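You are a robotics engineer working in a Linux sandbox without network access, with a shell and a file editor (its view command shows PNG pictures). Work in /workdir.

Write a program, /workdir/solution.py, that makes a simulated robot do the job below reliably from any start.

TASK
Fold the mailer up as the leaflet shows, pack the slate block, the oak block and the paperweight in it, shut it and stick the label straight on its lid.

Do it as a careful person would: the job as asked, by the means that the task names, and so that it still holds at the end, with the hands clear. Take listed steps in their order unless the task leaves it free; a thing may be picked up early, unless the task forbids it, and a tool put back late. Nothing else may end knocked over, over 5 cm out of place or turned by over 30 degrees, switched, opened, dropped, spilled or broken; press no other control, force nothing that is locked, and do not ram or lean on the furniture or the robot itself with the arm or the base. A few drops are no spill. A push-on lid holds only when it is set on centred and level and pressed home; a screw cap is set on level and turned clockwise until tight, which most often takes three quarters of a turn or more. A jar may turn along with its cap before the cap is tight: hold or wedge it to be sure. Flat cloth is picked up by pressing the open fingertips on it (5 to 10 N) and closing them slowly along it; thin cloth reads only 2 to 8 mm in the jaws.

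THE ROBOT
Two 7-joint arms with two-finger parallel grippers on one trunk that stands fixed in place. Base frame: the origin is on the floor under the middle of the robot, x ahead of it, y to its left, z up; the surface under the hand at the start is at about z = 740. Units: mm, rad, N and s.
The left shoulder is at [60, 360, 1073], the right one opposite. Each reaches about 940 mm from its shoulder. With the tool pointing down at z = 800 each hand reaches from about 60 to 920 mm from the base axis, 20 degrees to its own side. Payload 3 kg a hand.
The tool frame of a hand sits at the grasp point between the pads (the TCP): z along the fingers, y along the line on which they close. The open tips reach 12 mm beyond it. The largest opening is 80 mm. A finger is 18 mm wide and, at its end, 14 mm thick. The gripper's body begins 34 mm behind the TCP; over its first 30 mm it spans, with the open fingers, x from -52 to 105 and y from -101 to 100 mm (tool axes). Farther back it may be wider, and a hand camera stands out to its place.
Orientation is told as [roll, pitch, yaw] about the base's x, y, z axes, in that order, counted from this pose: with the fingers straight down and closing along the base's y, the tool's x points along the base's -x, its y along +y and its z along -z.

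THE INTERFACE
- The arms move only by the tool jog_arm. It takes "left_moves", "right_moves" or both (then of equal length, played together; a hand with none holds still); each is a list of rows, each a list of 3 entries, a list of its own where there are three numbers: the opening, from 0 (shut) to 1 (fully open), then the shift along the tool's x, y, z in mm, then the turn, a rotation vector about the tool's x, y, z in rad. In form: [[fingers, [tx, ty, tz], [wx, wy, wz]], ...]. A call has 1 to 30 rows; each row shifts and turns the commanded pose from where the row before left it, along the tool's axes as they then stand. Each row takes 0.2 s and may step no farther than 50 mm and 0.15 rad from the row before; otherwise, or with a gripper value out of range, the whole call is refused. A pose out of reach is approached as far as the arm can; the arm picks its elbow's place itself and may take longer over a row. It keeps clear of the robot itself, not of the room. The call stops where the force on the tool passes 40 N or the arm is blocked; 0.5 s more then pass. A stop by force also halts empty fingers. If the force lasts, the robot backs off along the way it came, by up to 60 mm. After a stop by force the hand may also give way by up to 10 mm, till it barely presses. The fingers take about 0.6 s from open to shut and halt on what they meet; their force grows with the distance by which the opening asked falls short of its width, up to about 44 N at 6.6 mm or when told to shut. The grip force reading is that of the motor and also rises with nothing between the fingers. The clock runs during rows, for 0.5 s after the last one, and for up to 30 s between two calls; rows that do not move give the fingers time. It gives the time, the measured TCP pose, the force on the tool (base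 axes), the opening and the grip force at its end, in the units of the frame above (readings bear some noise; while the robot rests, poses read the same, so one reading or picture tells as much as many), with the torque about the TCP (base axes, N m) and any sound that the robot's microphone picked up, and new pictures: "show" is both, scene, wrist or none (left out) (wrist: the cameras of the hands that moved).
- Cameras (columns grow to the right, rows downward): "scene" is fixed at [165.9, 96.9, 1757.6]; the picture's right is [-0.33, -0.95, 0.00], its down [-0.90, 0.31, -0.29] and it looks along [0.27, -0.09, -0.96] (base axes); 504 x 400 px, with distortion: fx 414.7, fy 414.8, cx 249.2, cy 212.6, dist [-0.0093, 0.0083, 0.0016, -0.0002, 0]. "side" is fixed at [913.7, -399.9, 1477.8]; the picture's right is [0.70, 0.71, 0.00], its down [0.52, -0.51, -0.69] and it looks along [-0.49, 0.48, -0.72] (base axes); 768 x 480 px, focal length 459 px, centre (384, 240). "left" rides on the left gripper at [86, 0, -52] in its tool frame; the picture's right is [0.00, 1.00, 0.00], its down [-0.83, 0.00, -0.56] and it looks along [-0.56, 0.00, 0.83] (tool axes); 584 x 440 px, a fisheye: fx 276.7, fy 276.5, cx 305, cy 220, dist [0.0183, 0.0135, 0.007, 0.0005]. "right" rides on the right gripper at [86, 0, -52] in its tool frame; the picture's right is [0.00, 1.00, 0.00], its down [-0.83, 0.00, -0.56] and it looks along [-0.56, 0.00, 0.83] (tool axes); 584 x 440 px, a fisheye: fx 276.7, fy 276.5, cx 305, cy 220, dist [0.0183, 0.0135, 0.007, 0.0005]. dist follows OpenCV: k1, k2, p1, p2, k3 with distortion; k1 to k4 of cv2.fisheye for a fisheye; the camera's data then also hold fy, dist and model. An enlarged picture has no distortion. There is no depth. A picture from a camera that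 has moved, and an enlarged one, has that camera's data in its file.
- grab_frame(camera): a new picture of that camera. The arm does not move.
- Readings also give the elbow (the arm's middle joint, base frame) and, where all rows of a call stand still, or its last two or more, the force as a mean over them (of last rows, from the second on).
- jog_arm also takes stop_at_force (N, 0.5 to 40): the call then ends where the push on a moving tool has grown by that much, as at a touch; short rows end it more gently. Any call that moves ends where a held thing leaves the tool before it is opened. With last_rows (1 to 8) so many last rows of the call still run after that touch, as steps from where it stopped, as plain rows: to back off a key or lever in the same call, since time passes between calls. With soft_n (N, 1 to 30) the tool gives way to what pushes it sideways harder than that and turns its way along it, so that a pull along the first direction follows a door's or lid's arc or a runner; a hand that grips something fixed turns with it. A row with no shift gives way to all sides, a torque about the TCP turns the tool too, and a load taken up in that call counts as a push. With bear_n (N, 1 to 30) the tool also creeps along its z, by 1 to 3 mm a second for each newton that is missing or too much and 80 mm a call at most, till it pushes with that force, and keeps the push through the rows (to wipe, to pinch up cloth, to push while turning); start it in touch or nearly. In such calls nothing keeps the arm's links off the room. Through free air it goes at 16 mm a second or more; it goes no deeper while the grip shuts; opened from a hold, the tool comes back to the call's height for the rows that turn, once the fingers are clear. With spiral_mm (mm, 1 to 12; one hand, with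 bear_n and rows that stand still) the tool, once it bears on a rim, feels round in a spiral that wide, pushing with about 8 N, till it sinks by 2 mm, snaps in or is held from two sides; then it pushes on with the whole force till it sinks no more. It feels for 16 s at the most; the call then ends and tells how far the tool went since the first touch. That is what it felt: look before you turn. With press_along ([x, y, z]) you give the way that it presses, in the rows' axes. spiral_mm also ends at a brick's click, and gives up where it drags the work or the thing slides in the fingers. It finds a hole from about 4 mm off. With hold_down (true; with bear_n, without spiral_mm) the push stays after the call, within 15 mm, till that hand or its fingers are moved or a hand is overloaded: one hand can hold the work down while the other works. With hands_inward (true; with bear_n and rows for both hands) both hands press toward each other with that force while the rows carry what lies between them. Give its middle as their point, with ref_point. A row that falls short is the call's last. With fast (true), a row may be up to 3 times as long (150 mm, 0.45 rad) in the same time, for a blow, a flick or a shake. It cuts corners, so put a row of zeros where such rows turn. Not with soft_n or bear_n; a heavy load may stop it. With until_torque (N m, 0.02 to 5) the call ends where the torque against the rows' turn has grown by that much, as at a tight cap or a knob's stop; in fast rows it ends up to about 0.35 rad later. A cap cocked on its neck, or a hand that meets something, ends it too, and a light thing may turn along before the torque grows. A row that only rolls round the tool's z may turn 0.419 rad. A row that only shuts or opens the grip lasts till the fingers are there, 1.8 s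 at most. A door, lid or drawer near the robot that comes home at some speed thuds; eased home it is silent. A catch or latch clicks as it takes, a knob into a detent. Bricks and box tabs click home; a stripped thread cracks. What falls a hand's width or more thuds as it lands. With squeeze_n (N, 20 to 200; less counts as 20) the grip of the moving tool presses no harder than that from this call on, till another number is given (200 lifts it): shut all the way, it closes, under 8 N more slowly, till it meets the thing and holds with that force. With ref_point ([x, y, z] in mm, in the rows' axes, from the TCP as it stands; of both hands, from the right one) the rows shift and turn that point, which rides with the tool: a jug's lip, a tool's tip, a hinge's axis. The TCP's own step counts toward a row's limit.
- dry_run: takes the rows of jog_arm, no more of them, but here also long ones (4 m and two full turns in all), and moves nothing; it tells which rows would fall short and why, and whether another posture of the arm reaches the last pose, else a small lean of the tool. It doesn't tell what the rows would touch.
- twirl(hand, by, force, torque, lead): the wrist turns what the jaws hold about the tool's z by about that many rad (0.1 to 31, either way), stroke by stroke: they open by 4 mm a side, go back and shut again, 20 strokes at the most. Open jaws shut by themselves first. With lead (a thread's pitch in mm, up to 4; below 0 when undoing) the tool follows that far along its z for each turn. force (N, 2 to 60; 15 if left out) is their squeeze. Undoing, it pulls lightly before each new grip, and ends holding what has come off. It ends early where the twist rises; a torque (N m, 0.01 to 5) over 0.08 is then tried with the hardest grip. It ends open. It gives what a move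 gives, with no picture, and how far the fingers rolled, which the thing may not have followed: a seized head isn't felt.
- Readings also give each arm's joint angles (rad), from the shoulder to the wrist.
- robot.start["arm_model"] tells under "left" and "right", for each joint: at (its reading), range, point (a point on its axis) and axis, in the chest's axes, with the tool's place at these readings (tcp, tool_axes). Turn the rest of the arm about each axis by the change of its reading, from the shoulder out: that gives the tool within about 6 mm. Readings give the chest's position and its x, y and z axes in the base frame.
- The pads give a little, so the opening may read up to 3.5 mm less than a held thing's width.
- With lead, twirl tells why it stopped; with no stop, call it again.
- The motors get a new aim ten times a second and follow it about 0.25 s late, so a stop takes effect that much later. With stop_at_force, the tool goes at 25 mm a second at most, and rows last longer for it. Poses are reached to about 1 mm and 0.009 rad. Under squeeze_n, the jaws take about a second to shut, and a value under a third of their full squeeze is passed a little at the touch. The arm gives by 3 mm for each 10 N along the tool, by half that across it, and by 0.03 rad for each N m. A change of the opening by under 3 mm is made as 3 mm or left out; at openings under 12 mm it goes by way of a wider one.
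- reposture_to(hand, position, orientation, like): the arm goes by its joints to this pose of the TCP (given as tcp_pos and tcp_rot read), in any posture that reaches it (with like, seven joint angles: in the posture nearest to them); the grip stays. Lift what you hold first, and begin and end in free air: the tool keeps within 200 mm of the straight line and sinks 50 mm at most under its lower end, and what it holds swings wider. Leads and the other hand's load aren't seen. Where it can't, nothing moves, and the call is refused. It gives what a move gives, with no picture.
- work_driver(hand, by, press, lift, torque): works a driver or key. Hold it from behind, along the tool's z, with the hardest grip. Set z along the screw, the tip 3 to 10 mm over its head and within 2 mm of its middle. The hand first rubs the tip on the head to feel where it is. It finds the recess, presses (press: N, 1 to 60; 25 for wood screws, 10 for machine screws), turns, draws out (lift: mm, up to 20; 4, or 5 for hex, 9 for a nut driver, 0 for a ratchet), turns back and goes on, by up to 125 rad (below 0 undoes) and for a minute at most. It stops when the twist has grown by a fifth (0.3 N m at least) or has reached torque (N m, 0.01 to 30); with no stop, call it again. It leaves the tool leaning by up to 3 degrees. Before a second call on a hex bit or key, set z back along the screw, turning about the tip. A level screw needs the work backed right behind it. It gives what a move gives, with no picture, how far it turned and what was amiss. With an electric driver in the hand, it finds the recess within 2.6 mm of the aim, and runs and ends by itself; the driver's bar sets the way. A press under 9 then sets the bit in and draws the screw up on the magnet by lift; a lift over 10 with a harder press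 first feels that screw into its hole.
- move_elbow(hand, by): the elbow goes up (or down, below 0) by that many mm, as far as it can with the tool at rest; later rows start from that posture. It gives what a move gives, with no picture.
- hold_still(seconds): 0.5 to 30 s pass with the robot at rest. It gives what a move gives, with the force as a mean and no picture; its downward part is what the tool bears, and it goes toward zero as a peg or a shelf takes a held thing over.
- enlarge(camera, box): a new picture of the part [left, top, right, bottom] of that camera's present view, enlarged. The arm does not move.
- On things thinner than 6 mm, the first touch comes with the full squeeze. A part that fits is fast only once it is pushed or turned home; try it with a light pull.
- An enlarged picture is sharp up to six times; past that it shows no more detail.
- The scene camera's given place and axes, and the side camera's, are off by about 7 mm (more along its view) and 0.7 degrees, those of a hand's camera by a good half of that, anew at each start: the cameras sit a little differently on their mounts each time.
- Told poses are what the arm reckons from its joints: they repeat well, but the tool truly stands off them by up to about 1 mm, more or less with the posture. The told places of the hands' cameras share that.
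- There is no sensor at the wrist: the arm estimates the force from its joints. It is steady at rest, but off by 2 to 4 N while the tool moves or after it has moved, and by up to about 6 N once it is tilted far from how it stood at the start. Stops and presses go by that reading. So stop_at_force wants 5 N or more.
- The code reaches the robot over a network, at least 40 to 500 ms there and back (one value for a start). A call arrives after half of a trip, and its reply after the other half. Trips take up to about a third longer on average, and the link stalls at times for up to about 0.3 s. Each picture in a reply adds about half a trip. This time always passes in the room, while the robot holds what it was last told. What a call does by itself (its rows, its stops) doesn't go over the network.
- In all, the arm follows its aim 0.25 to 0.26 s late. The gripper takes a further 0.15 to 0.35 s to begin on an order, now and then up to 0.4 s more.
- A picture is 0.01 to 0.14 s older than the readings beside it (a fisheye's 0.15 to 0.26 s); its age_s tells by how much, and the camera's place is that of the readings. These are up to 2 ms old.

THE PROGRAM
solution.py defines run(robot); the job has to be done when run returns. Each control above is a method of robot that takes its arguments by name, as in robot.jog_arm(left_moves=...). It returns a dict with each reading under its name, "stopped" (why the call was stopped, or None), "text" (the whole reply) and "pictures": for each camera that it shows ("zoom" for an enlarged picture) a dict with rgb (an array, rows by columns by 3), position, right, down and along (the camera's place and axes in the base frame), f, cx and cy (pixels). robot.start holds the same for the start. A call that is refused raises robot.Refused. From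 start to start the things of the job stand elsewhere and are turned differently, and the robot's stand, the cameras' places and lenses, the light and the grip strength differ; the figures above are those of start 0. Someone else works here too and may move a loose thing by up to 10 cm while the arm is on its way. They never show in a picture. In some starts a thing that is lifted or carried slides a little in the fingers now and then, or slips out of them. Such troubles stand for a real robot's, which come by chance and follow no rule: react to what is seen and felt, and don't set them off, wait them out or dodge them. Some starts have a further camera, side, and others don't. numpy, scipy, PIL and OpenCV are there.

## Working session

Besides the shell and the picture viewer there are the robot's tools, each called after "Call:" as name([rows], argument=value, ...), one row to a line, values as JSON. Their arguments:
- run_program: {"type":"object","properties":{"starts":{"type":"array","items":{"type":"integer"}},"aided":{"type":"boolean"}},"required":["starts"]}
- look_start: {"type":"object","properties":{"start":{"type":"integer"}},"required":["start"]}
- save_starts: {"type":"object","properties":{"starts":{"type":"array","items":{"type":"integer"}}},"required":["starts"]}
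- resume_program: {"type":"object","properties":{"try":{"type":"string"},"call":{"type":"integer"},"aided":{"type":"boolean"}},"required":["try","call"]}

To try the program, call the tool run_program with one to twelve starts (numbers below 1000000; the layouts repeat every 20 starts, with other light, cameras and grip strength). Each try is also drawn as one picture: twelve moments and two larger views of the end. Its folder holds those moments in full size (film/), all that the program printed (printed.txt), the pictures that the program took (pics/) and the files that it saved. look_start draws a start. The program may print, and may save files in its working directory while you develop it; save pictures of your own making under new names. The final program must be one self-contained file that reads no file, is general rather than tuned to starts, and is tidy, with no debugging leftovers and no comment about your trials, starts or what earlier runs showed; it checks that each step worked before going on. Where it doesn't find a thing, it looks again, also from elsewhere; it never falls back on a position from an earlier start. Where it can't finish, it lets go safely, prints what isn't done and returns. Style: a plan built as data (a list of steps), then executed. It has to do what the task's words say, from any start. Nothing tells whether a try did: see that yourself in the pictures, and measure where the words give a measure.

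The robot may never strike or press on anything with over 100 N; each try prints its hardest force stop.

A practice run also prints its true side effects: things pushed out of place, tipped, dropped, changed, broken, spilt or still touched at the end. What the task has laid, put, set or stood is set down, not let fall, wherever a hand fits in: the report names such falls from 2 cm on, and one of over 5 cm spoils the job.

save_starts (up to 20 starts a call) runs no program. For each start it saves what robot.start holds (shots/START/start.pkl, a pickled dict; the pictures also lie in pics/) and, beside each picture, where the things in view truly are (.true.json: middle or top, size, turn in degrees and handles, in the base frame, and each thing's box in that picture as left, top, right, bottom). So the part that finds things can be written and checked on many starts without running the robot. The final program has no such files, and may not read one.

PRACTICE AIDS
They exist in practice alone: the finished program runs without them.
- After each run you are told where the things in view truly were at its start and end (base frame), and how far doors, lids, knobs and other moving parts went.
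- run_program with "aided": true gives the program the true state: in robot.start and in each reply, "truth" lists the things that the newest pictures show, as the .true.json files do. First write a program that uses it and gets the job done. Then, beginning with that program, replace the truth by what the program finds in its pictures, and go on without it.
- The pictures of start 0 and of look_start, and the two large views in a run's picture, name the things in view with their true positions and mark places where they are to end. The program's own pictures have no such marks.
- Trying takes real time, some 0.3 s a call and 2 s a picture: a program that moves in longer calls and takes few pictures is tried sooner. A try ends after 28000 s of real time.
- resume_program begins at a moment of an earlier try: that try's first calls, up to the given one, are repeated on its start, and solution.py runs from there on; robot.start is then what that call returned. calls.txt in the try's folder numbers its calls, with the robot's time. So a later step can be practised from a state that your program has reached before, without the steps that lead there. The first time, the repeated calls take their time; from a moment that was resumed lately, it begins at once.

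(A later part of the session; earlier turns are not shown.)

```bash
cd /workdir && ls && wc -l src/*
```

```text
aid.sh
chk.py
exp.sh
fake.py
fakeall.sh
kin.py
lib.py
old
pics
runs
shots
solution.py
src
start0
tmp
vis0.py
  245 src/10_geo.py
  116 src/15_model.py
  142 src/20_steps.py
   71 src/25_arms.py
   75 src/30_vision.py
  314 src/40_folds.py
  104 src/45_pack.py
  221 src/50_plan.py
  136 src/60_job.py
 1424 total
grab_frame replies have no readings. Each run reply costs ~2.5k tokens a start: keep prints out (log.txt in the run folder; grep '>' for the tasks).
```

```bash
cd /workdir && cat src/10_geo.py src/15_model.py
```

```text
from collections import Counter, namedtuple
from dataclasses import dataclass, replace
from functools import partial
from itertools import product

import cv2
import numpy as np
from scipy.optimize import least_squares
from scipy.spatial import cKDTree
from scipy.spatial.transform import Rotation

X, Y, Z = np.eye(3)
HANDS = ('left', 'right')
TABLE = 740.
FULL = 80.                      # the jaws' largest opening
DOWN = np.diag([-1., 1., -1.])  # the tool's axes at zero roll, pitch and yaw


class Setback(Exception):
    """A step did not do what it was meant to do."""


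# ================================================================ geometry
# Lengths are in mm and angles in degrees. A pose is (position, tool axes, opening of the jaws).

def vec(*v):
    return np.array(v, float)


def unit(v):
    return np.asarray(v, float) / np.linalg.norm(v)


def cross_matrix(v):
    return np.array([[0, -v[2], v[1]], [v[2], 0, -v[0]], [-v[1], v[0], 0]])


def rot(axis, degrees):
    K, angle = cross_matrix(unit(axis)), np.radians(degrees)
    return np.eye(3) + np.sin(angle) * K + (1 - np.cos(angle)) * K @ K


def wrapped(angle, period=360):
    return (angle + period / 2) % period - period / 2


def attitude(camera, lean=0., towards=0.):
    """Tool axes of a hand that points down with its camera at the bearing `camera`, and then has
    its wrist leant by `lean` towards the bearing `towards` (counted from x to y)."""
    return rot(rot(Z, towards) @ Y, lean) @ rot(Z, camera + 180) @ DOWN


def shifted(pose, x=0., y=0., z=0.):
    return pose[0] + vec(x, y, z), pose[1], pose[2]


def backed(pose, distance):
    return pose[0] - distance * pose[1][:, 2], pose[1], pose[2]


def opened(pose, opening):
    return pose[0], pose[1], opening


def mirrored(pose):
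    return pose[0] * (-1, 1, 1), np.diag([-1, 1, 1]) @ pose[1] @ np.diag([1, -1, 1]), pose[2]


class Place:
    """Where a thing stands on the table. With side = -1, poses in its frame are mirrored in x."""

    def __init__(self, x, y, yaw, side=1):
        self.x, self.y, self.yaw, self.side = x, y, yaw, side
        self.origin, self.axes = vec(x, y, TABLE), rot(Z, yaw) * (side, 1, 1)

    def seen_from(self, side):
        return Place(self.x, self.y, self.yaw, side)

    def points(self, local):
        return self.origin + np.asarray(local) @ self.axes.T

    def local(self, points):
        return (np.asarray(points) - self.origin) @ self.axes

    def pose(self, local):
        return self.points(local[0]), self.axes @ local[1] * (1, self.side, 1), local[2]

    def local_pose(self, pose):
        return self.local(pose[0]), self.axes.T @ pose[1] * (1, self.side, 1), pose[2]

    def towards(self, other, share):
        return Place(self.x + share * (other.x - self.x), self.y + share * (other.y - self.y),
                     self.yaw + share * self.turn_to(other), self.side)

    def distance(self, other):
        return np.hypot(other.x - self.x, other.y - self.y)

    def turn_to(self, other, period=360):
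        return wrapped(other.yaw - self.yaw, period)


BASE = Place(0, 0, 0)


# ---------------------------------------------------------------- the fingers

def finger_towards(R, direction):
    return 1 if R[:, 1] @ direction > 0 else -1


def support(R, points, push):
    """How far ahead, along `push`, the foremost of these points of the tool lies."""
    return (np.array(points, float) @ R.T @ push).max() * push


def tip_at(point, push, R, opening=0., finger=0):
    """The pose whose fingertip (+1 or -1; 0 for both) pushes on a face at `point`."""
    ys = (finger * opening / 2, finger * (opening / 2 + 14)) if finger else (-opening / 2 - 14, opening / 2 + 14)
    corners = np.array([(x, y, 12.) for x in (-8.7, 8.7) for y in ys])
    middle = corners.mean(0)
    return point - support(R, corners - middle, push) - R @ middle, R, opening


# ---------------------------------------------------------------- the mailer
# Its frame: x along the long walls, y towards the lid, z up from the table.

BOARD = 3.
FRONT_EDGE, LID_EDGE, TUCK_EDGE, FLAP_EDGE = -118.3, 218., 280., 232.5


def make_panels():
    """name: (parent, a point on the crease, the crease's axis, the outline on the flat blank)"""
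    def whole(*half):
        return list(half) + [(-x, y) for x, y in half[::-1]]

    panels = {
        'floor': (None, (0, 0), X, whole((93.3, -51.5), (93.3, 51.5))),
        'front': ('floor', (0, -51.5), -X, whole((90, -51.5), (90, -118.3), (11, -118.3), (9, -112.5), (4, -108.3))),
        'back': ('floor', (0, 51.5), X, whole((90, 51.5), (90, 118.3))),
        'lid': ('back', (0, 118.3), X, whole((82, 118.3), (82, 218))),
        'tuck': ('lid', (0, 218), X, whole((77.5, 218), (77.5, 260), (74, 270), (62, 279), (53, 280))),
    }
    ear = [(90, 54.7), (132.5, 54.7), (137.5, 59.5), (137.5, 100), (112, 115), (90, 115.5)]
    wing = [(82, 121), (96, 126), (108, 132), (119, 141), (130, 153), (140, 165.5), (140, 192), (82, 213)]
    for s in (1, -1):
        for name, parent, crease, outline in (
                ('front ear', 'front', 90, [(x, -y) for x, y in ear]),
                ('back ear', 'back', 90, ear),
                ('outer', 'floor', 93.3, [(93.3, -53), (160.3, -53), (160.3, 53), (93.3, 53)]),
                ('rim', ('outer', s), 160.3, [(160.3, -50), (167.1, -50), (167.1, 50), (160.3, 50)]),
                ('inner', ('rim', s), 167.1, [(167.1, -48.5), (232.5, -45.3), (232.5, 45.3), (167.1, 48.5)]),
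                ('wing', 'lid', 82, wing)):
            panels[name, s] = (parent, (s * crease, 0), -s * Y, [(s * x, y) for x, y in outline])
    return panels


PANELS = make_panels()


def panel_frame(name, angles):
    """(R, t) that takes points of the flat blank on this panel to where they are once folded."""
    parent, point, axis, _ = PANELS[name]
    if parent is None:
        return np.eye(3), np.zeros(3)
    R, t = panel_frame(parent, angles)
    if not angles.get(name):
        return R, t
    turn, pivot = rot(axis, angles[name]), vec(*point, BOARD / 2)
    return R @ turn, t + R @ (pivot - turn @ pivot)


def on_panel(name, angles, x, y, z=0.):
    R, t = panel_frame(name, angles)
    return t + R @ vec(x, y, z)


def panel_normal(name, angles):
    return panel_frame(name, angles)[0][:, 2]


def along_outline(outline, spacing):
    corners = np.array(outline, float)
    return np.vstack([np.linspace(a, b, 1 + int(np.linalg.norm(b - a) / spacing), endpoint=False)
                      for a, b in zip(corners, np.roll(corners, -1, 0))])


def mailer_points(angles):
    """A coarse cloud of points on the mailer, in its own frame."""
    clouds = []
    for name, (_, _, _, outline) in PANELS.items():
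        R, t = panel_frame(name, angles)
        flat = along_outline(outline, 35)
        clouds.append(np.c_[flat, np.full(len(flat), BOARD / 2)] @ R.T + t)
    return np.vstack(clouds)


def mirrored_angles(angles, side):
    return {(name[0], name[1] * side) if isinstance(name, tuple) else name: angle for name, angle in angles.items()}


# ---------------------------------------------------------------- the other things

BLOCKS = {'slate block': (70, 34, 16), 'oak block': (56, 44, 16), 'paperweight': (52, 40, 18)}
LABEL_WIDTH, LABEL_LENGTH, FEEDER_TOP = 60., 85., 75.
TABLE_WIDTH = 890.


def rectangle(length, width):
    return np.array([(1, 1), (-1, 1), (-1, -1), (1, -1)]) * (length / 2, width / 2)


def block_box(name, place):
    length, width, height = BLOCKS[name]
    return place, (-length / 2, -width / 2, 0), (length / 2, width / 2, height)


@dataclass
class World:
    """What is known of the table and of the things on it."""
    mailer: Place
    angles: dict        # how far each panel is folded
    blocks: dict        # the places of those that are not yet packed
    feeder: Place       # of the label on it, whose free end points along -y
    edge: float         # x of the table's near edge
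    bench: float        # y of the edge of the bench on the right
    leaflet: float      # x of the leaflet's foot
    labelled: bool = False

    def folded(self, angles):
        return replace(self, angles={**self.angles, **angles})

    def locked(self, end):
        return self.angles['outer', end] > 75 and self.angles['rim', end] + self.angles['inner', end] > 165

    def fixtures(self):
        """Boxes round the wall, the bench and what stands on it, the leaflet and the feeder."""
        far = 2000
        return [(BASE, (-far, self.bench + TABLE_WIDTH, -far), (far, far, far)),
                (BASE, (self.edge - 20, -far, -far), (far, self.bench, 125)),
                (BASE, (self.edge + 380, -far, 0), (far, self.bench - 20, 240)),
                (BASE, (self.leaflet, -180, 0), (far, 400, 130)),
                (BASE, (self.leaflet + 60, -180, 0), (far, 400, 280)),
                (self.feeder, (-60, -18, 0), (60, 100, FEEDER_TOP))]


# ================================================================ a model of the arms and the room

class Linkage:
    """Kinematics of one arm, for many postures (rows of joint angles) at a time."""

    # Balls that cover the hand, in the tool's frame: x, y, z and radius.
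    HAND = np.array([(0, 0, z, 46) for z in (-245, -210, -175, -140)]
                    + [(0, y, -62, 28) for y in np.linspace(-75, 75, 7)]
                    + [(93, 0, -60, 20), (74, 0, -73, 14), (54, 0, -87, 14), (-32, 0, -62, 22)]
                    + [(0, y, z, 14) for y in (-47, 47) for z in (-2, -22)], float)

    def __init__(self, start, hand):
        model, chest = start['arm_model'][hand], vec(*start['chest position'])
        self.at, self.range = np.array(model['at']), np.array(model['range'])
        self.points = np.array(model['point']) + chest
        self.axes = np.array([unit(axis) for axis in model['axis']])
        self.crosses = [cross_matrix(axis) for axis in self.axes]
        self.tcp, self.tool = np.array(model['tcp']) + chest, np.array(model['tool_axes']).T
        self.handedness = 1 if hand == 'right' else -1
        self.rest = vec(0, -.3, 0, 2.55, 0, .87, 0)
        self.seeds = np.random.default_rng(0).uniform([-2, -1.2, -2.4, 1.2, -2, 0, -3], [2, 1.2, 2.4, 2.8, 2, 2.4, 1.5], (70, 7))

    def forward(self, q):
        R, t = np.tile(np.eye(3), (len(q), 1, 1)), np.zeros((len(q), 3))
        points, axes = np.empty((2, len(q), 7, 3))
        sines, cosines = np.sin(q - self.at)[:, :, None, None], np.cos(q - self.at)[:, :, None, None]
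        for i, K in enumerate(self.crosses):
            points[:, i], axes[:, i] = R @ self.points[i] + t, R @ self.axes[i]
            R = R @ (np.eye(3) + sines[:, i] * K + (1 - cosines[:, i]) * (K @ K))
            t = points[:, i] - R @ self.points[i]
        return R @ self.tcp + t, R @ self.tool, points, axes

    @staticmethod
    def jacobian(tcp, points, axes):
        return np.concatenate([np.cross(axes, tcp[:, None] - points) / 300, axes], 2)

    def agility(self, q):
        """How far the postures are from singular ones, near which the arm may swing unforeseeably."""
        tcp, _, points, axes = self.forward(q)
        J = self.jacobian(tcp, points, axes)
        return np.sqrt(abs(np.linalg.eigvalsh(J.transpose(0, 2, 1) @ J)[:, 0]))

    def follow(self, q, p, R, rounds=2):
        """The postures after the least change that takes the tool to a pose, and how far they miss it."""
        for _ in range(rounds):
            tcp, tool, points, axes = self.forward(q)
            error = np.c_[(p - tcp) / 300, Rotation.from_matrix(R @ tool.transpose(0, 2, 1)).as_rotvec()]
            J = self.jacobian(tcp, points, axes)
            change = (J @ np.linalg.solve(J.transpose(0, 2, 1) @ J + 1e-3 * np.eye(6), error[:, :, None]))[:, :, 0]
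            q = q + change / np.maximum(1, abs(change).max(1, keepdims=True) / .5)
        return q, 300 * np.linalg.norm(error, axis=1)

    def postures(self, p, R, known):
        """Postures of many kinds that reach a pose, the one next to `known` first."""
        q = np.vstack([known, self.rest, self.seeds])
        for _ in range(18):
            q, miss = self.follow(np.clip(q, *self.range.T), p, R, 1)
        found = []
        for candidate in q[(miss < 2) & (self.slack(q) > .05)]:
            if all(abs(candidate - other).max() > .25 for other in found):
                found.append(candidate)
        return np.array(found).reshape(-1, 7)

    def slack(self, q):
        """How far the joints are from their ends, and the elbow from being straight (rad)."""
        return np.minimum(np.minimum(q - self.range[:, 0], self.range[:, 1] - q).min(-1), q[..., 3] - .55)

    def balls(self, q):
        """Balls (x, y, z, radius) that cover the arm: 7 on its pillar and upper arm, 17 on the forearm, then the hand."""
        tcp, tool, points, axes = self.forward(q)
        shoulder, elbow, wrist, hub = points[:, 1], points[:, 3], points[:, 4], self.handedness * axes[:, 5]
        back = axes[:, 4] * np.sign((axes[:, 4] * (elbow - wrist)).sum(1, keepdims=True))
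        rods = [(shoulder - 280 * Z, shoulder, 75, 4), (.7 * shoulder + .3 * points[:, 2], points[:, 2], 62, 3),
                (elbow - 55 * axes[:, 3], elbow + 55 * axes[:, 3], 58, 3), (wrist + 210 * back, elbow, 60, 4),
                (wrist + 90 * hub + 30 * back, wrist + 50 * hub + 200 * back, 36, 5),
                (wrist, wrist + 80 * hub, 52, 3), (wrist, tcp - 207 * tool[:, :, 2], 48, 2)]
        centres = [np.linspace(a, b, count, axis=1) for a, b, _, count in rods]
        centres.append(tcp[:, None] + self.HAND[:, :3] @ tool.transpose(0, 2, 1))
        radii = np.r_[np.repeat([rod[2] for rod in rods], [rod[3] for rod in rods]), self.HAND[:, 3]]
        return np.dstack([np.concatenate(centres, 1), np.broadcast_to(radii, (len(q), len(radii)))])


UPPER_ARM, FOREARM, ARM, HAND = slice(0, 7), slice(7, 24), slice(0, 24), slice(24, None)


def gap(a, b):
    """The least gap between two sets of balls, for each posture."""
    a, b = (np.float32(balls - (500, 0, 900, 0)) for balls in (a, b))
    p, q = a[..., :3], np.swapaxes(b[..., :3], -1, -2)
    squares = (p * p).sum(-1, keepdims=True) + (q * q).sum(-2, keepdims=True) - 2 * p @ q
    return (np.sqrt(abs(squares)) - a[..., :, None, 3] - b[..., None, :, 3]).min((-1, -2))


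def gap_between_arms(a, b):
    """How near the hands come to each other is settled by the poses, so it is left out."""
    return np.minimum(gap(a[..., ARM, :], b), gap(a[..., HAND, :], b[..., ARM, :]))


def clearance(balls, boxes):
    """The least gap between balls and upright boxes (place, lower corner, upper corner)."""
    least = np.full(balls.shape[:-2], 999.)
    for place, lower, upper in boxes:
        local = place.local(balls[..., :3])
        beyond = np.maximum(np.subtract(lower, local), local - upper)
        outside = np.linalg.norm(np.maximum(beyond, 0), axis=-1) + np.minimum(beyond.max(-1), 0)
        least = np.minimum(least, (outside - balls[..., 3]).min(-1))
    return least


def cloud_clearance(balls, cloud):
    gaps = np.full(balls.shape[:-1], 999.)
    near = np.linalg.norm(np.maximum(np.maximum(cloud.mins - balls[..., :3], balls[..., :3] - cloud.maxes), 0), axis=-1) < 130
    gaps[near] = cloud.query(balls[near][:, :3])[0] - balls[near][:, 3]
    return gaps.min(-1)
```

```bash
cd /workdir && cat src/20_steps.py src/25_arms.py src/30_vision.py
```

```text
# ================================================================ the steps that plans are made of

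Within = namedtuple('Within', 'place')              # the poses of the next steps are in this frame
Reach = namedtuple('Reach', 'hand pose height')     # up to that height, across in a chosen posture, and down
Move = namedtuple('Move', 'paths speed options')    # {hand: poses} in step, at `speed` mm a row
Touch = namedtuple('Touch', 'hand pose')            # feels for the height of what lies under the pose
Press = namedtuple('Press', 'hand force')           # after a Touch, pushes with this force vector
Wait = namedtuple('Wait', 'seconds')
Call = namedtuple('Call', 'function')               # function(job) senses, corrects or raises Setback
PutBack = namedtuple('PutBack', 'hand steps')       # from here on, how this hand sets its load down after a setback


def move(hand, poses, speed, **options):
    return Move({hand: poses if isinstance(poses, list) else [poses]}, speed, options)


def raised_to(pose, height):
    return vec(*pose[0][:2], max(pose[0][2], TABLE + height)), pose[1], pose[2]


def in_step(now, paths, length, angle):
    """Cuts the paths of one hand or both into rows: a list of {hand: pose}."""
    rows, now = [], {hand: now[hand] for hand in paths}
    for i in range(max(map(len, paths.values()))):
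        goals = {hand: path[min(i, len(path) - 1)] for hand, path in paths.items()}
        twists = {hand: Rotation.from_matrix(now[hand][1].T @ goal[1]).as_rotvec() for hand, goal in goals.items()}
        count = max(max(np.linalg.norm(goals[hand][0] - now[hand][0]) / length, np.linalg.norm(twists[hand]) / angle)
                    for hand in goals)
        count = max(1, int(np.ceil(count - 1e-6)))
        for share in np.arange(1, count + 1) / count:
            rows.append({hand: (now[hand][0] + share * (goal[0] - now[hand][0]),
                                now[hand][1] @ Rotation.from_rotvec(share * twists[hand]).as_matrix(), goal[2])
                         for hand, goal in goals.items()})
        now = goals
    return rows


class Rehearsal:
    """Plays steps on the model of the arms. Chooses the posture in which each Reach arrives, and
    tells the least margin (mm) that is then kept to the room, the other arm and the joints' ends."""

    ENOUGH = 45.

    def __init__(self, steps, aims):
        self.frames, self.legs = [dict(aims)], [[hand, None, 0] for hand in HANDS]
        place, now = BASE, dict(aims)
        for index, step in enumerate(steps):
            if isinstance(step, Within):
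                place = step.place
            elif isinstance(step, Move):
                self.play(now, {hand: [place.pose(pose) for pose in path] for hand, path in step.paths.items()})
            elif isinstance(step, Touch):
                self.play(now, {step.hand: [place.pose(step.pose)]})
            elif isinstance(step, Reach):
                goal = place.pose(step.pose)
                self.play(now, {step.hand: [raised_to(now[step.hand], step.height)]})
                self.frames.append(dict(now))
                now[step.hand] = raised_to(goal, step.height)
                self.legs.append([step.hand, index, len(self.frames)])
                self.frames.append(dict(now))
                self.play(now, {step.hand: [goal]})
        self.frames.append(dict(now))

    def play(self, now, paths):
        for row in in_step(now, paths, 50, .2):
            now.update(row)
            last = self.frames[-1]
            if any(np.linalg.norm(now[h][0] - last[h][0]) > 22 or abs(now[h][1] - last[h][1]).max() > .1 for h in row):
                self.frames.append(dict(now))

    def hand_balls(self):
        """Balls that cover all the room which the hands take up on their way."""
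        poses = {id(pose): pose for hand, index, first in self.legs if index is not None
                 for pose in self.poses_of(hand, first)}.values()
        swept = []
        for p, R, opening in poses:
            balls = Linkage.HAND.copy()
            balls[-4:, 1] *= (opening / 2 + 7) / 47
            swept.append(np.c_[p + balls[:, :3] @ R.T, balls[:, 3]])
        return np.vstack(swept)

    def poses_of(self, hand, first):
        end = min([start for h, _, start in self.legs if h == hand and start > first] + [len(self.frames)])
        return [frame[hand] for frame in self.frames[first:end]]

    @staticmethod
    def own_margin(linkage, q, boxes, cloud, with_hand=False):
        balls = linkage.balls(q.reshape(-1, 7)).reshape(*q.shape[:-1], -1, 4)
        outer = balls[..., FOREARM.start:, :] if with_hand else balls[..., FOREARM, :]
        margins = [200 * linkage.slack(q), clearance(outer, boxes), cloud_clearance(outer, cloud),
                   (outer[..., 2] - outer[..., 3]).min(-1) - TABLE,
                   gap(balls[..., UPPER_ARM, :], balls[..., FOREARM.stop - 5:, :]) - 20]
        return np.min(margins, (0, 1)), balls

    def try_leg(self, linkage, starts, poses, boxes, cloud):
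        """The best few of these postures: their margins, and their joints and balls at each pose."""
        q, track, strain, last = starts, [], np.zeros(len(starts)), None
        for pose in poses:
            if pose is not last:
                after, miss = linkage.follow(q, *pose[:2])
                strain = np.maximum(strain, np.maximum(abs(after - q).max(1) / .7, miss / 25))
                q, last = after, pose
                track.append(q)
        margins, balls = self.own_margin(linkage, np.array(track), boxes, cloud)
        agility = linkage.agility(np.vstack(track)).reshape(len(track), -1).min(0)
        margins = np.min([margins, 80 * (1 - strain), 300 * (agility - .07)], 0)
        times = np.cumsum([a is not b for a, b in zip(poses, [None] + poses)]) - 1
        best = np.argsort(abs(starts - linkage.rest)[:, :6].sum(1) - np.minimum(margins, self.ENOUGH))[:12]
        return margins[best], np.array(track)[times][:, best], balls[times][:, best]

    def choose(self, linkages, joints, boxes, cloud, at_least=-np.inf):
        """Returns the margin, and the posture for each Reach by its place in the list of steps."""
        options, balls = [], {hand: np.zeros((len(self.frames), HAND.start + len(Linkage.HAND), 4)) for hand in HANDS}
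        for hand, index, first in self.legs:
            poses, linkage = self.poses_of(hand, first), linkages[hand]
            starts = joints[hand][None] if index is None else linkage.postures(*poses[0][:2], joints[hand])
            if not len(starts):
                return -999., None
            options.append(self.try_leg(linkage, starts, poses, boxes, cloud))
            if index is not None and options[-1][0].max() < at_least:
                return options[-1][0].max(), None
            balls[hand][first:first + len(poses)] = options[-1][2][:, 0]
        for _ in range(2):
            least, postures, now = np.inf, {}, dict(joints)
            for (hand, index, first), (margins, track, swept) in zip(self.legs, options):
                other = balls[HANDS[hand == 'left']][first:first + len(track), None]
                margins, effort = np.minimum(margins, gap_between_arms(swept, other).min(0) - 15), 0
                if index is not None:
                    way = np.linspace(now[hand], track[0], 7)
                    free, passing = self.own_margin(linkages[hand], way[1:-1], boxes, cloud, with_hand=True)
                    tcps = linkages[hand].forward(way.reshape(-1, 7))[0].reshape(7, -1, 3)
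                    astray = np.linalg.norm(tcps - np.linspace(tcps[0], tcps[-1], 7), axis=2).max(0)
                    margins = np.min([margins, free, gap(passing, other[:1]).min(0) - 15, 220 - astray], 0)
                    effort = abs(track[0] - now[hand]).sum(1) + abs(track[0] - linkages[hand].rest)[:, :6].sum(1)
                best = np.argmax(np.minimum(margins, self.ENOUGH) - effort)
                postures[index], now[hand] = track[0, best], track[-1, best]
                balls[hand][first:first + len(track)] = swept[:, best]
                if index is not None or len(track) > 1 and abs(track[-1] - track[0]).max() > .3:
                    least = min(least, margins[best])
        return least, postures


# ================================================================ moving the arms

class Arms:
    """Moves the hands through poses given in the base frame, and keeps the latest readings."""

    def __init__(self, robot):
        self.robot, self.last = robot, robot.start
        self.aim = {hand: (*self.pose(hand), FULL if self.width(hand) > 78 else self.width(hand)) for hand in HANDS}
        self.heard = ''

    def pose(self, hand):
        return vec(*self.last[hand + '_tcp_pos']), Rotation.from_euler('xyz', self.last[hand + '_tcp_rot']).as_matrix() @ DOWN

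    def push(self, hand):
        return -vec(*self.last[hand + '_wrist_force'])

    def width(self, hand):
        return self.last[hand + '_gripper_width']

    def holds(self, hand):
        return self.aim[hand][2] == 0 and self.width(hand) > .8

    def joints(self):
        return {hand: vec(*self.last[hand + '_joint angles']) for hand in HANDS}

    def call(self, name, **arguments):
        try:
            self.last = {**self.last, **getattr(self.robot, name)(**arguments)}
        except self.robot.Refused as refusal:
            raise Setback(f'{name} was refused: {refusal}')
        self.heard += ' '.join(line for line in self.last['text'].split('\n') if 'heard' in line)

    def take_pose_as_aim(self, *hands):
        for hand in hands:
            self.aim[hand] = (*self.pose(hand), self.aim[hand][2])

    def go(self, paths, speed=45., turn=.145, **options):
        """Plays the paths. Returns whether a touch that was asked for ended them."""
        rows = in_step(self.aim, paths, speed, turn)
        while rows:
            moves = {hand + '_moves': [] for hand in paths}
            for row in rows[:30]:
                for hand, (p, R, opening) in row.items():
                    start, axes, _ = self.aim[hand]
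                    moves[hand + '_moves'].append([float(np.clip(opening / FULL, 0, 1)), (axes.T @ (p - start)).tolist(),
                                                   Rotation.from_matrix(axes.T @ R).as_rotvec().tolist()])
                self.aim.update(row)
            self.call('jog_arm', **moves, **options)
            stop = self.last['stopped']
            if stop or 'out of reach' in self.last['text']:
                self.take_pose_as_aim(*paths)
                if stop and 'as much as was asked' in stop:
                    return True
                if not stop or 'left the tool' not in stop:
                    raise Setback(stop or 'a pose was out of reach')
                if not all(path[-1][2] == 0 for path in paths.values()):
                    return self.go({hand: path[-1:] for hand, path in paths.items()}, speed, turn, **options)
                raise Setback('the jaws lost what they held')
            rows = rows[30:]
        return False

    def swing(self, hand, pose, posture):
        """Goes by the joints to a pose in free air."""
        angles = Rotation.from_matrix(pose[1] @ DOWN).as_euler('xyz')
        self.call('reposture_to', hand=hand, position=pose[0].tolist(), orientation=angles.tolist(), like=posture.tolist())
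        if self.last['stopped'] or np.linalg.norm(self.pose(hand)[0] - pose[0]) > 5:
            self.take_pose_as_aim(hand)
            raise Setback(self.last['stopped'] or 'a pose was not reached')
        self.aim[hand] = (*pose[:2], self.aim[hand][2])


# ================================================================ pictures

class View:
    """A picture and its camera. `error` (shift in mm, turn in degrees, both in the camera's axes) corrects the told place."""

    def __init__(self, camera, picture, robot, error=np.zeros(6)):
        self.camera, self.rgb = camera, np.float32(picture['rgb'])
        self.told = vec(*picture['position']), np.array([picture[axis] for axis in ('right', 'down', 'along')]).T
        self.focal, self.centre = vec(picture['f'], picture.get('fy', picture['f'])), vec(picture['cx'], picture['cy'])
        self.fisheye, self.dist = 'fish' in str(picture.get('model')), picture.get('dist') or [0] * 5
        self.correct(error)
        self.free = self.not_covered(robot)

    def correct(self, error):
        position, axes = self.told
        self.position, self.axes = position + axes @ error[:3], axes @ Rotation.from_rotvec(error[3:], degrees=True).as_matrix()

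    def project(self, points):
        """The pixels of these points; far outside the picture for those that lie behind the camera."""
        local = (np.asarray(points) - self.position) @ self.axes
        plane, k = local[..., :2] / np.maximum(local[..., 2:], 1e-3), self.dist
        squared = (plane ** 2).sum(-1, keepdims=True) + 1e-12
        if self.fisheye:
            angle = np.arctan(np.sqrt(squared))
            plane = plane * angle * np.polyval([*k[::-1], 1], angle ** 2) / np.sqrt(squared)
        else:
            tangential, near = vec(k[3], k[2]), np.minimum(squared, 1.2)
            plane = plane * (np.polyval([k[4], k[1], k[0], 1], near) + 2 * np.clip(plane @ tangential, -1, 1)[..., None]) + near * tangential
        return np.clip(plane * self.focal + self.centre, -2000, 2000)

    def not_covered(self, robot):
        """Which pixels are not hidden by the arms, given as {hand: balls}."""
        free = np.ones(self.rgb.shape[:2], np.uint8)
        for hand, balls in robot.items():
            if hand == self.camera:
                free[int(self.centre[1]) + 66:] = 0
                continue
            for ball, pixel in zip(balls, self.project(balls[:, :3])):
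                depth = (ball[:3] - self.position) @ self.axes[:, 2]
                if depth > 40:
                    cv2.circle(free, tuple(map(int, pixel)), int(self.focal[0] * (ball[3] + 16) / depth), 0, -1)
        return free

    def sample(self, image, points, outside=0.):
        return self.at_pixels(image, self.project(points), outside)

    @staticmethod
    def at_pixels(image, pixels, outside=0.):
        grid = np.float32(pixels if pixels.ndim == 3 else pixels[None])
        values = cv2.remap(np.float32(image), grid, None, cv2.INTER_LINEAR, borderValue=(outside,) * 3)
        return values if pixels.ndim == 3 else values[0]

    def from_above(self, xs, ys, z=0.):
        """The colours on a level grid, and NaN where it is hidden."""
        grid = level_grid(xs, ys, z)
        return np.where(self.sample(self.free, grid)[..., None] > .99, self.sample(self.rgb, grid), np.nan)


def level_grid(xs, ys, z):
    return np.stack(np.broadcast_arrays(xs[:, None], ys[None], np.float64(TABLE + z)), -1)


# ================================================================ finding the room

def table_edge(views, xs, ys, axis):
    """Where, along x or y, the dark gap beside the table gives way to its top."""
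    steps = []
    for view in views:
        blue = np.moveaxis(np.log(view.from_above(xs, ys)[..., 2] + 10), axis, 0)
        steps.append(np.clip(blue[4:] - blue[:-4], -.6, .6))
    steps = np.hstack(steps)
    seen = np.isfinite(steps).sum(1)
    return (xs, ys)[axis][2 + np.argmax(np.nansum(steps, 1) / np.maximum(seen, .5 * seen.max()))]
```

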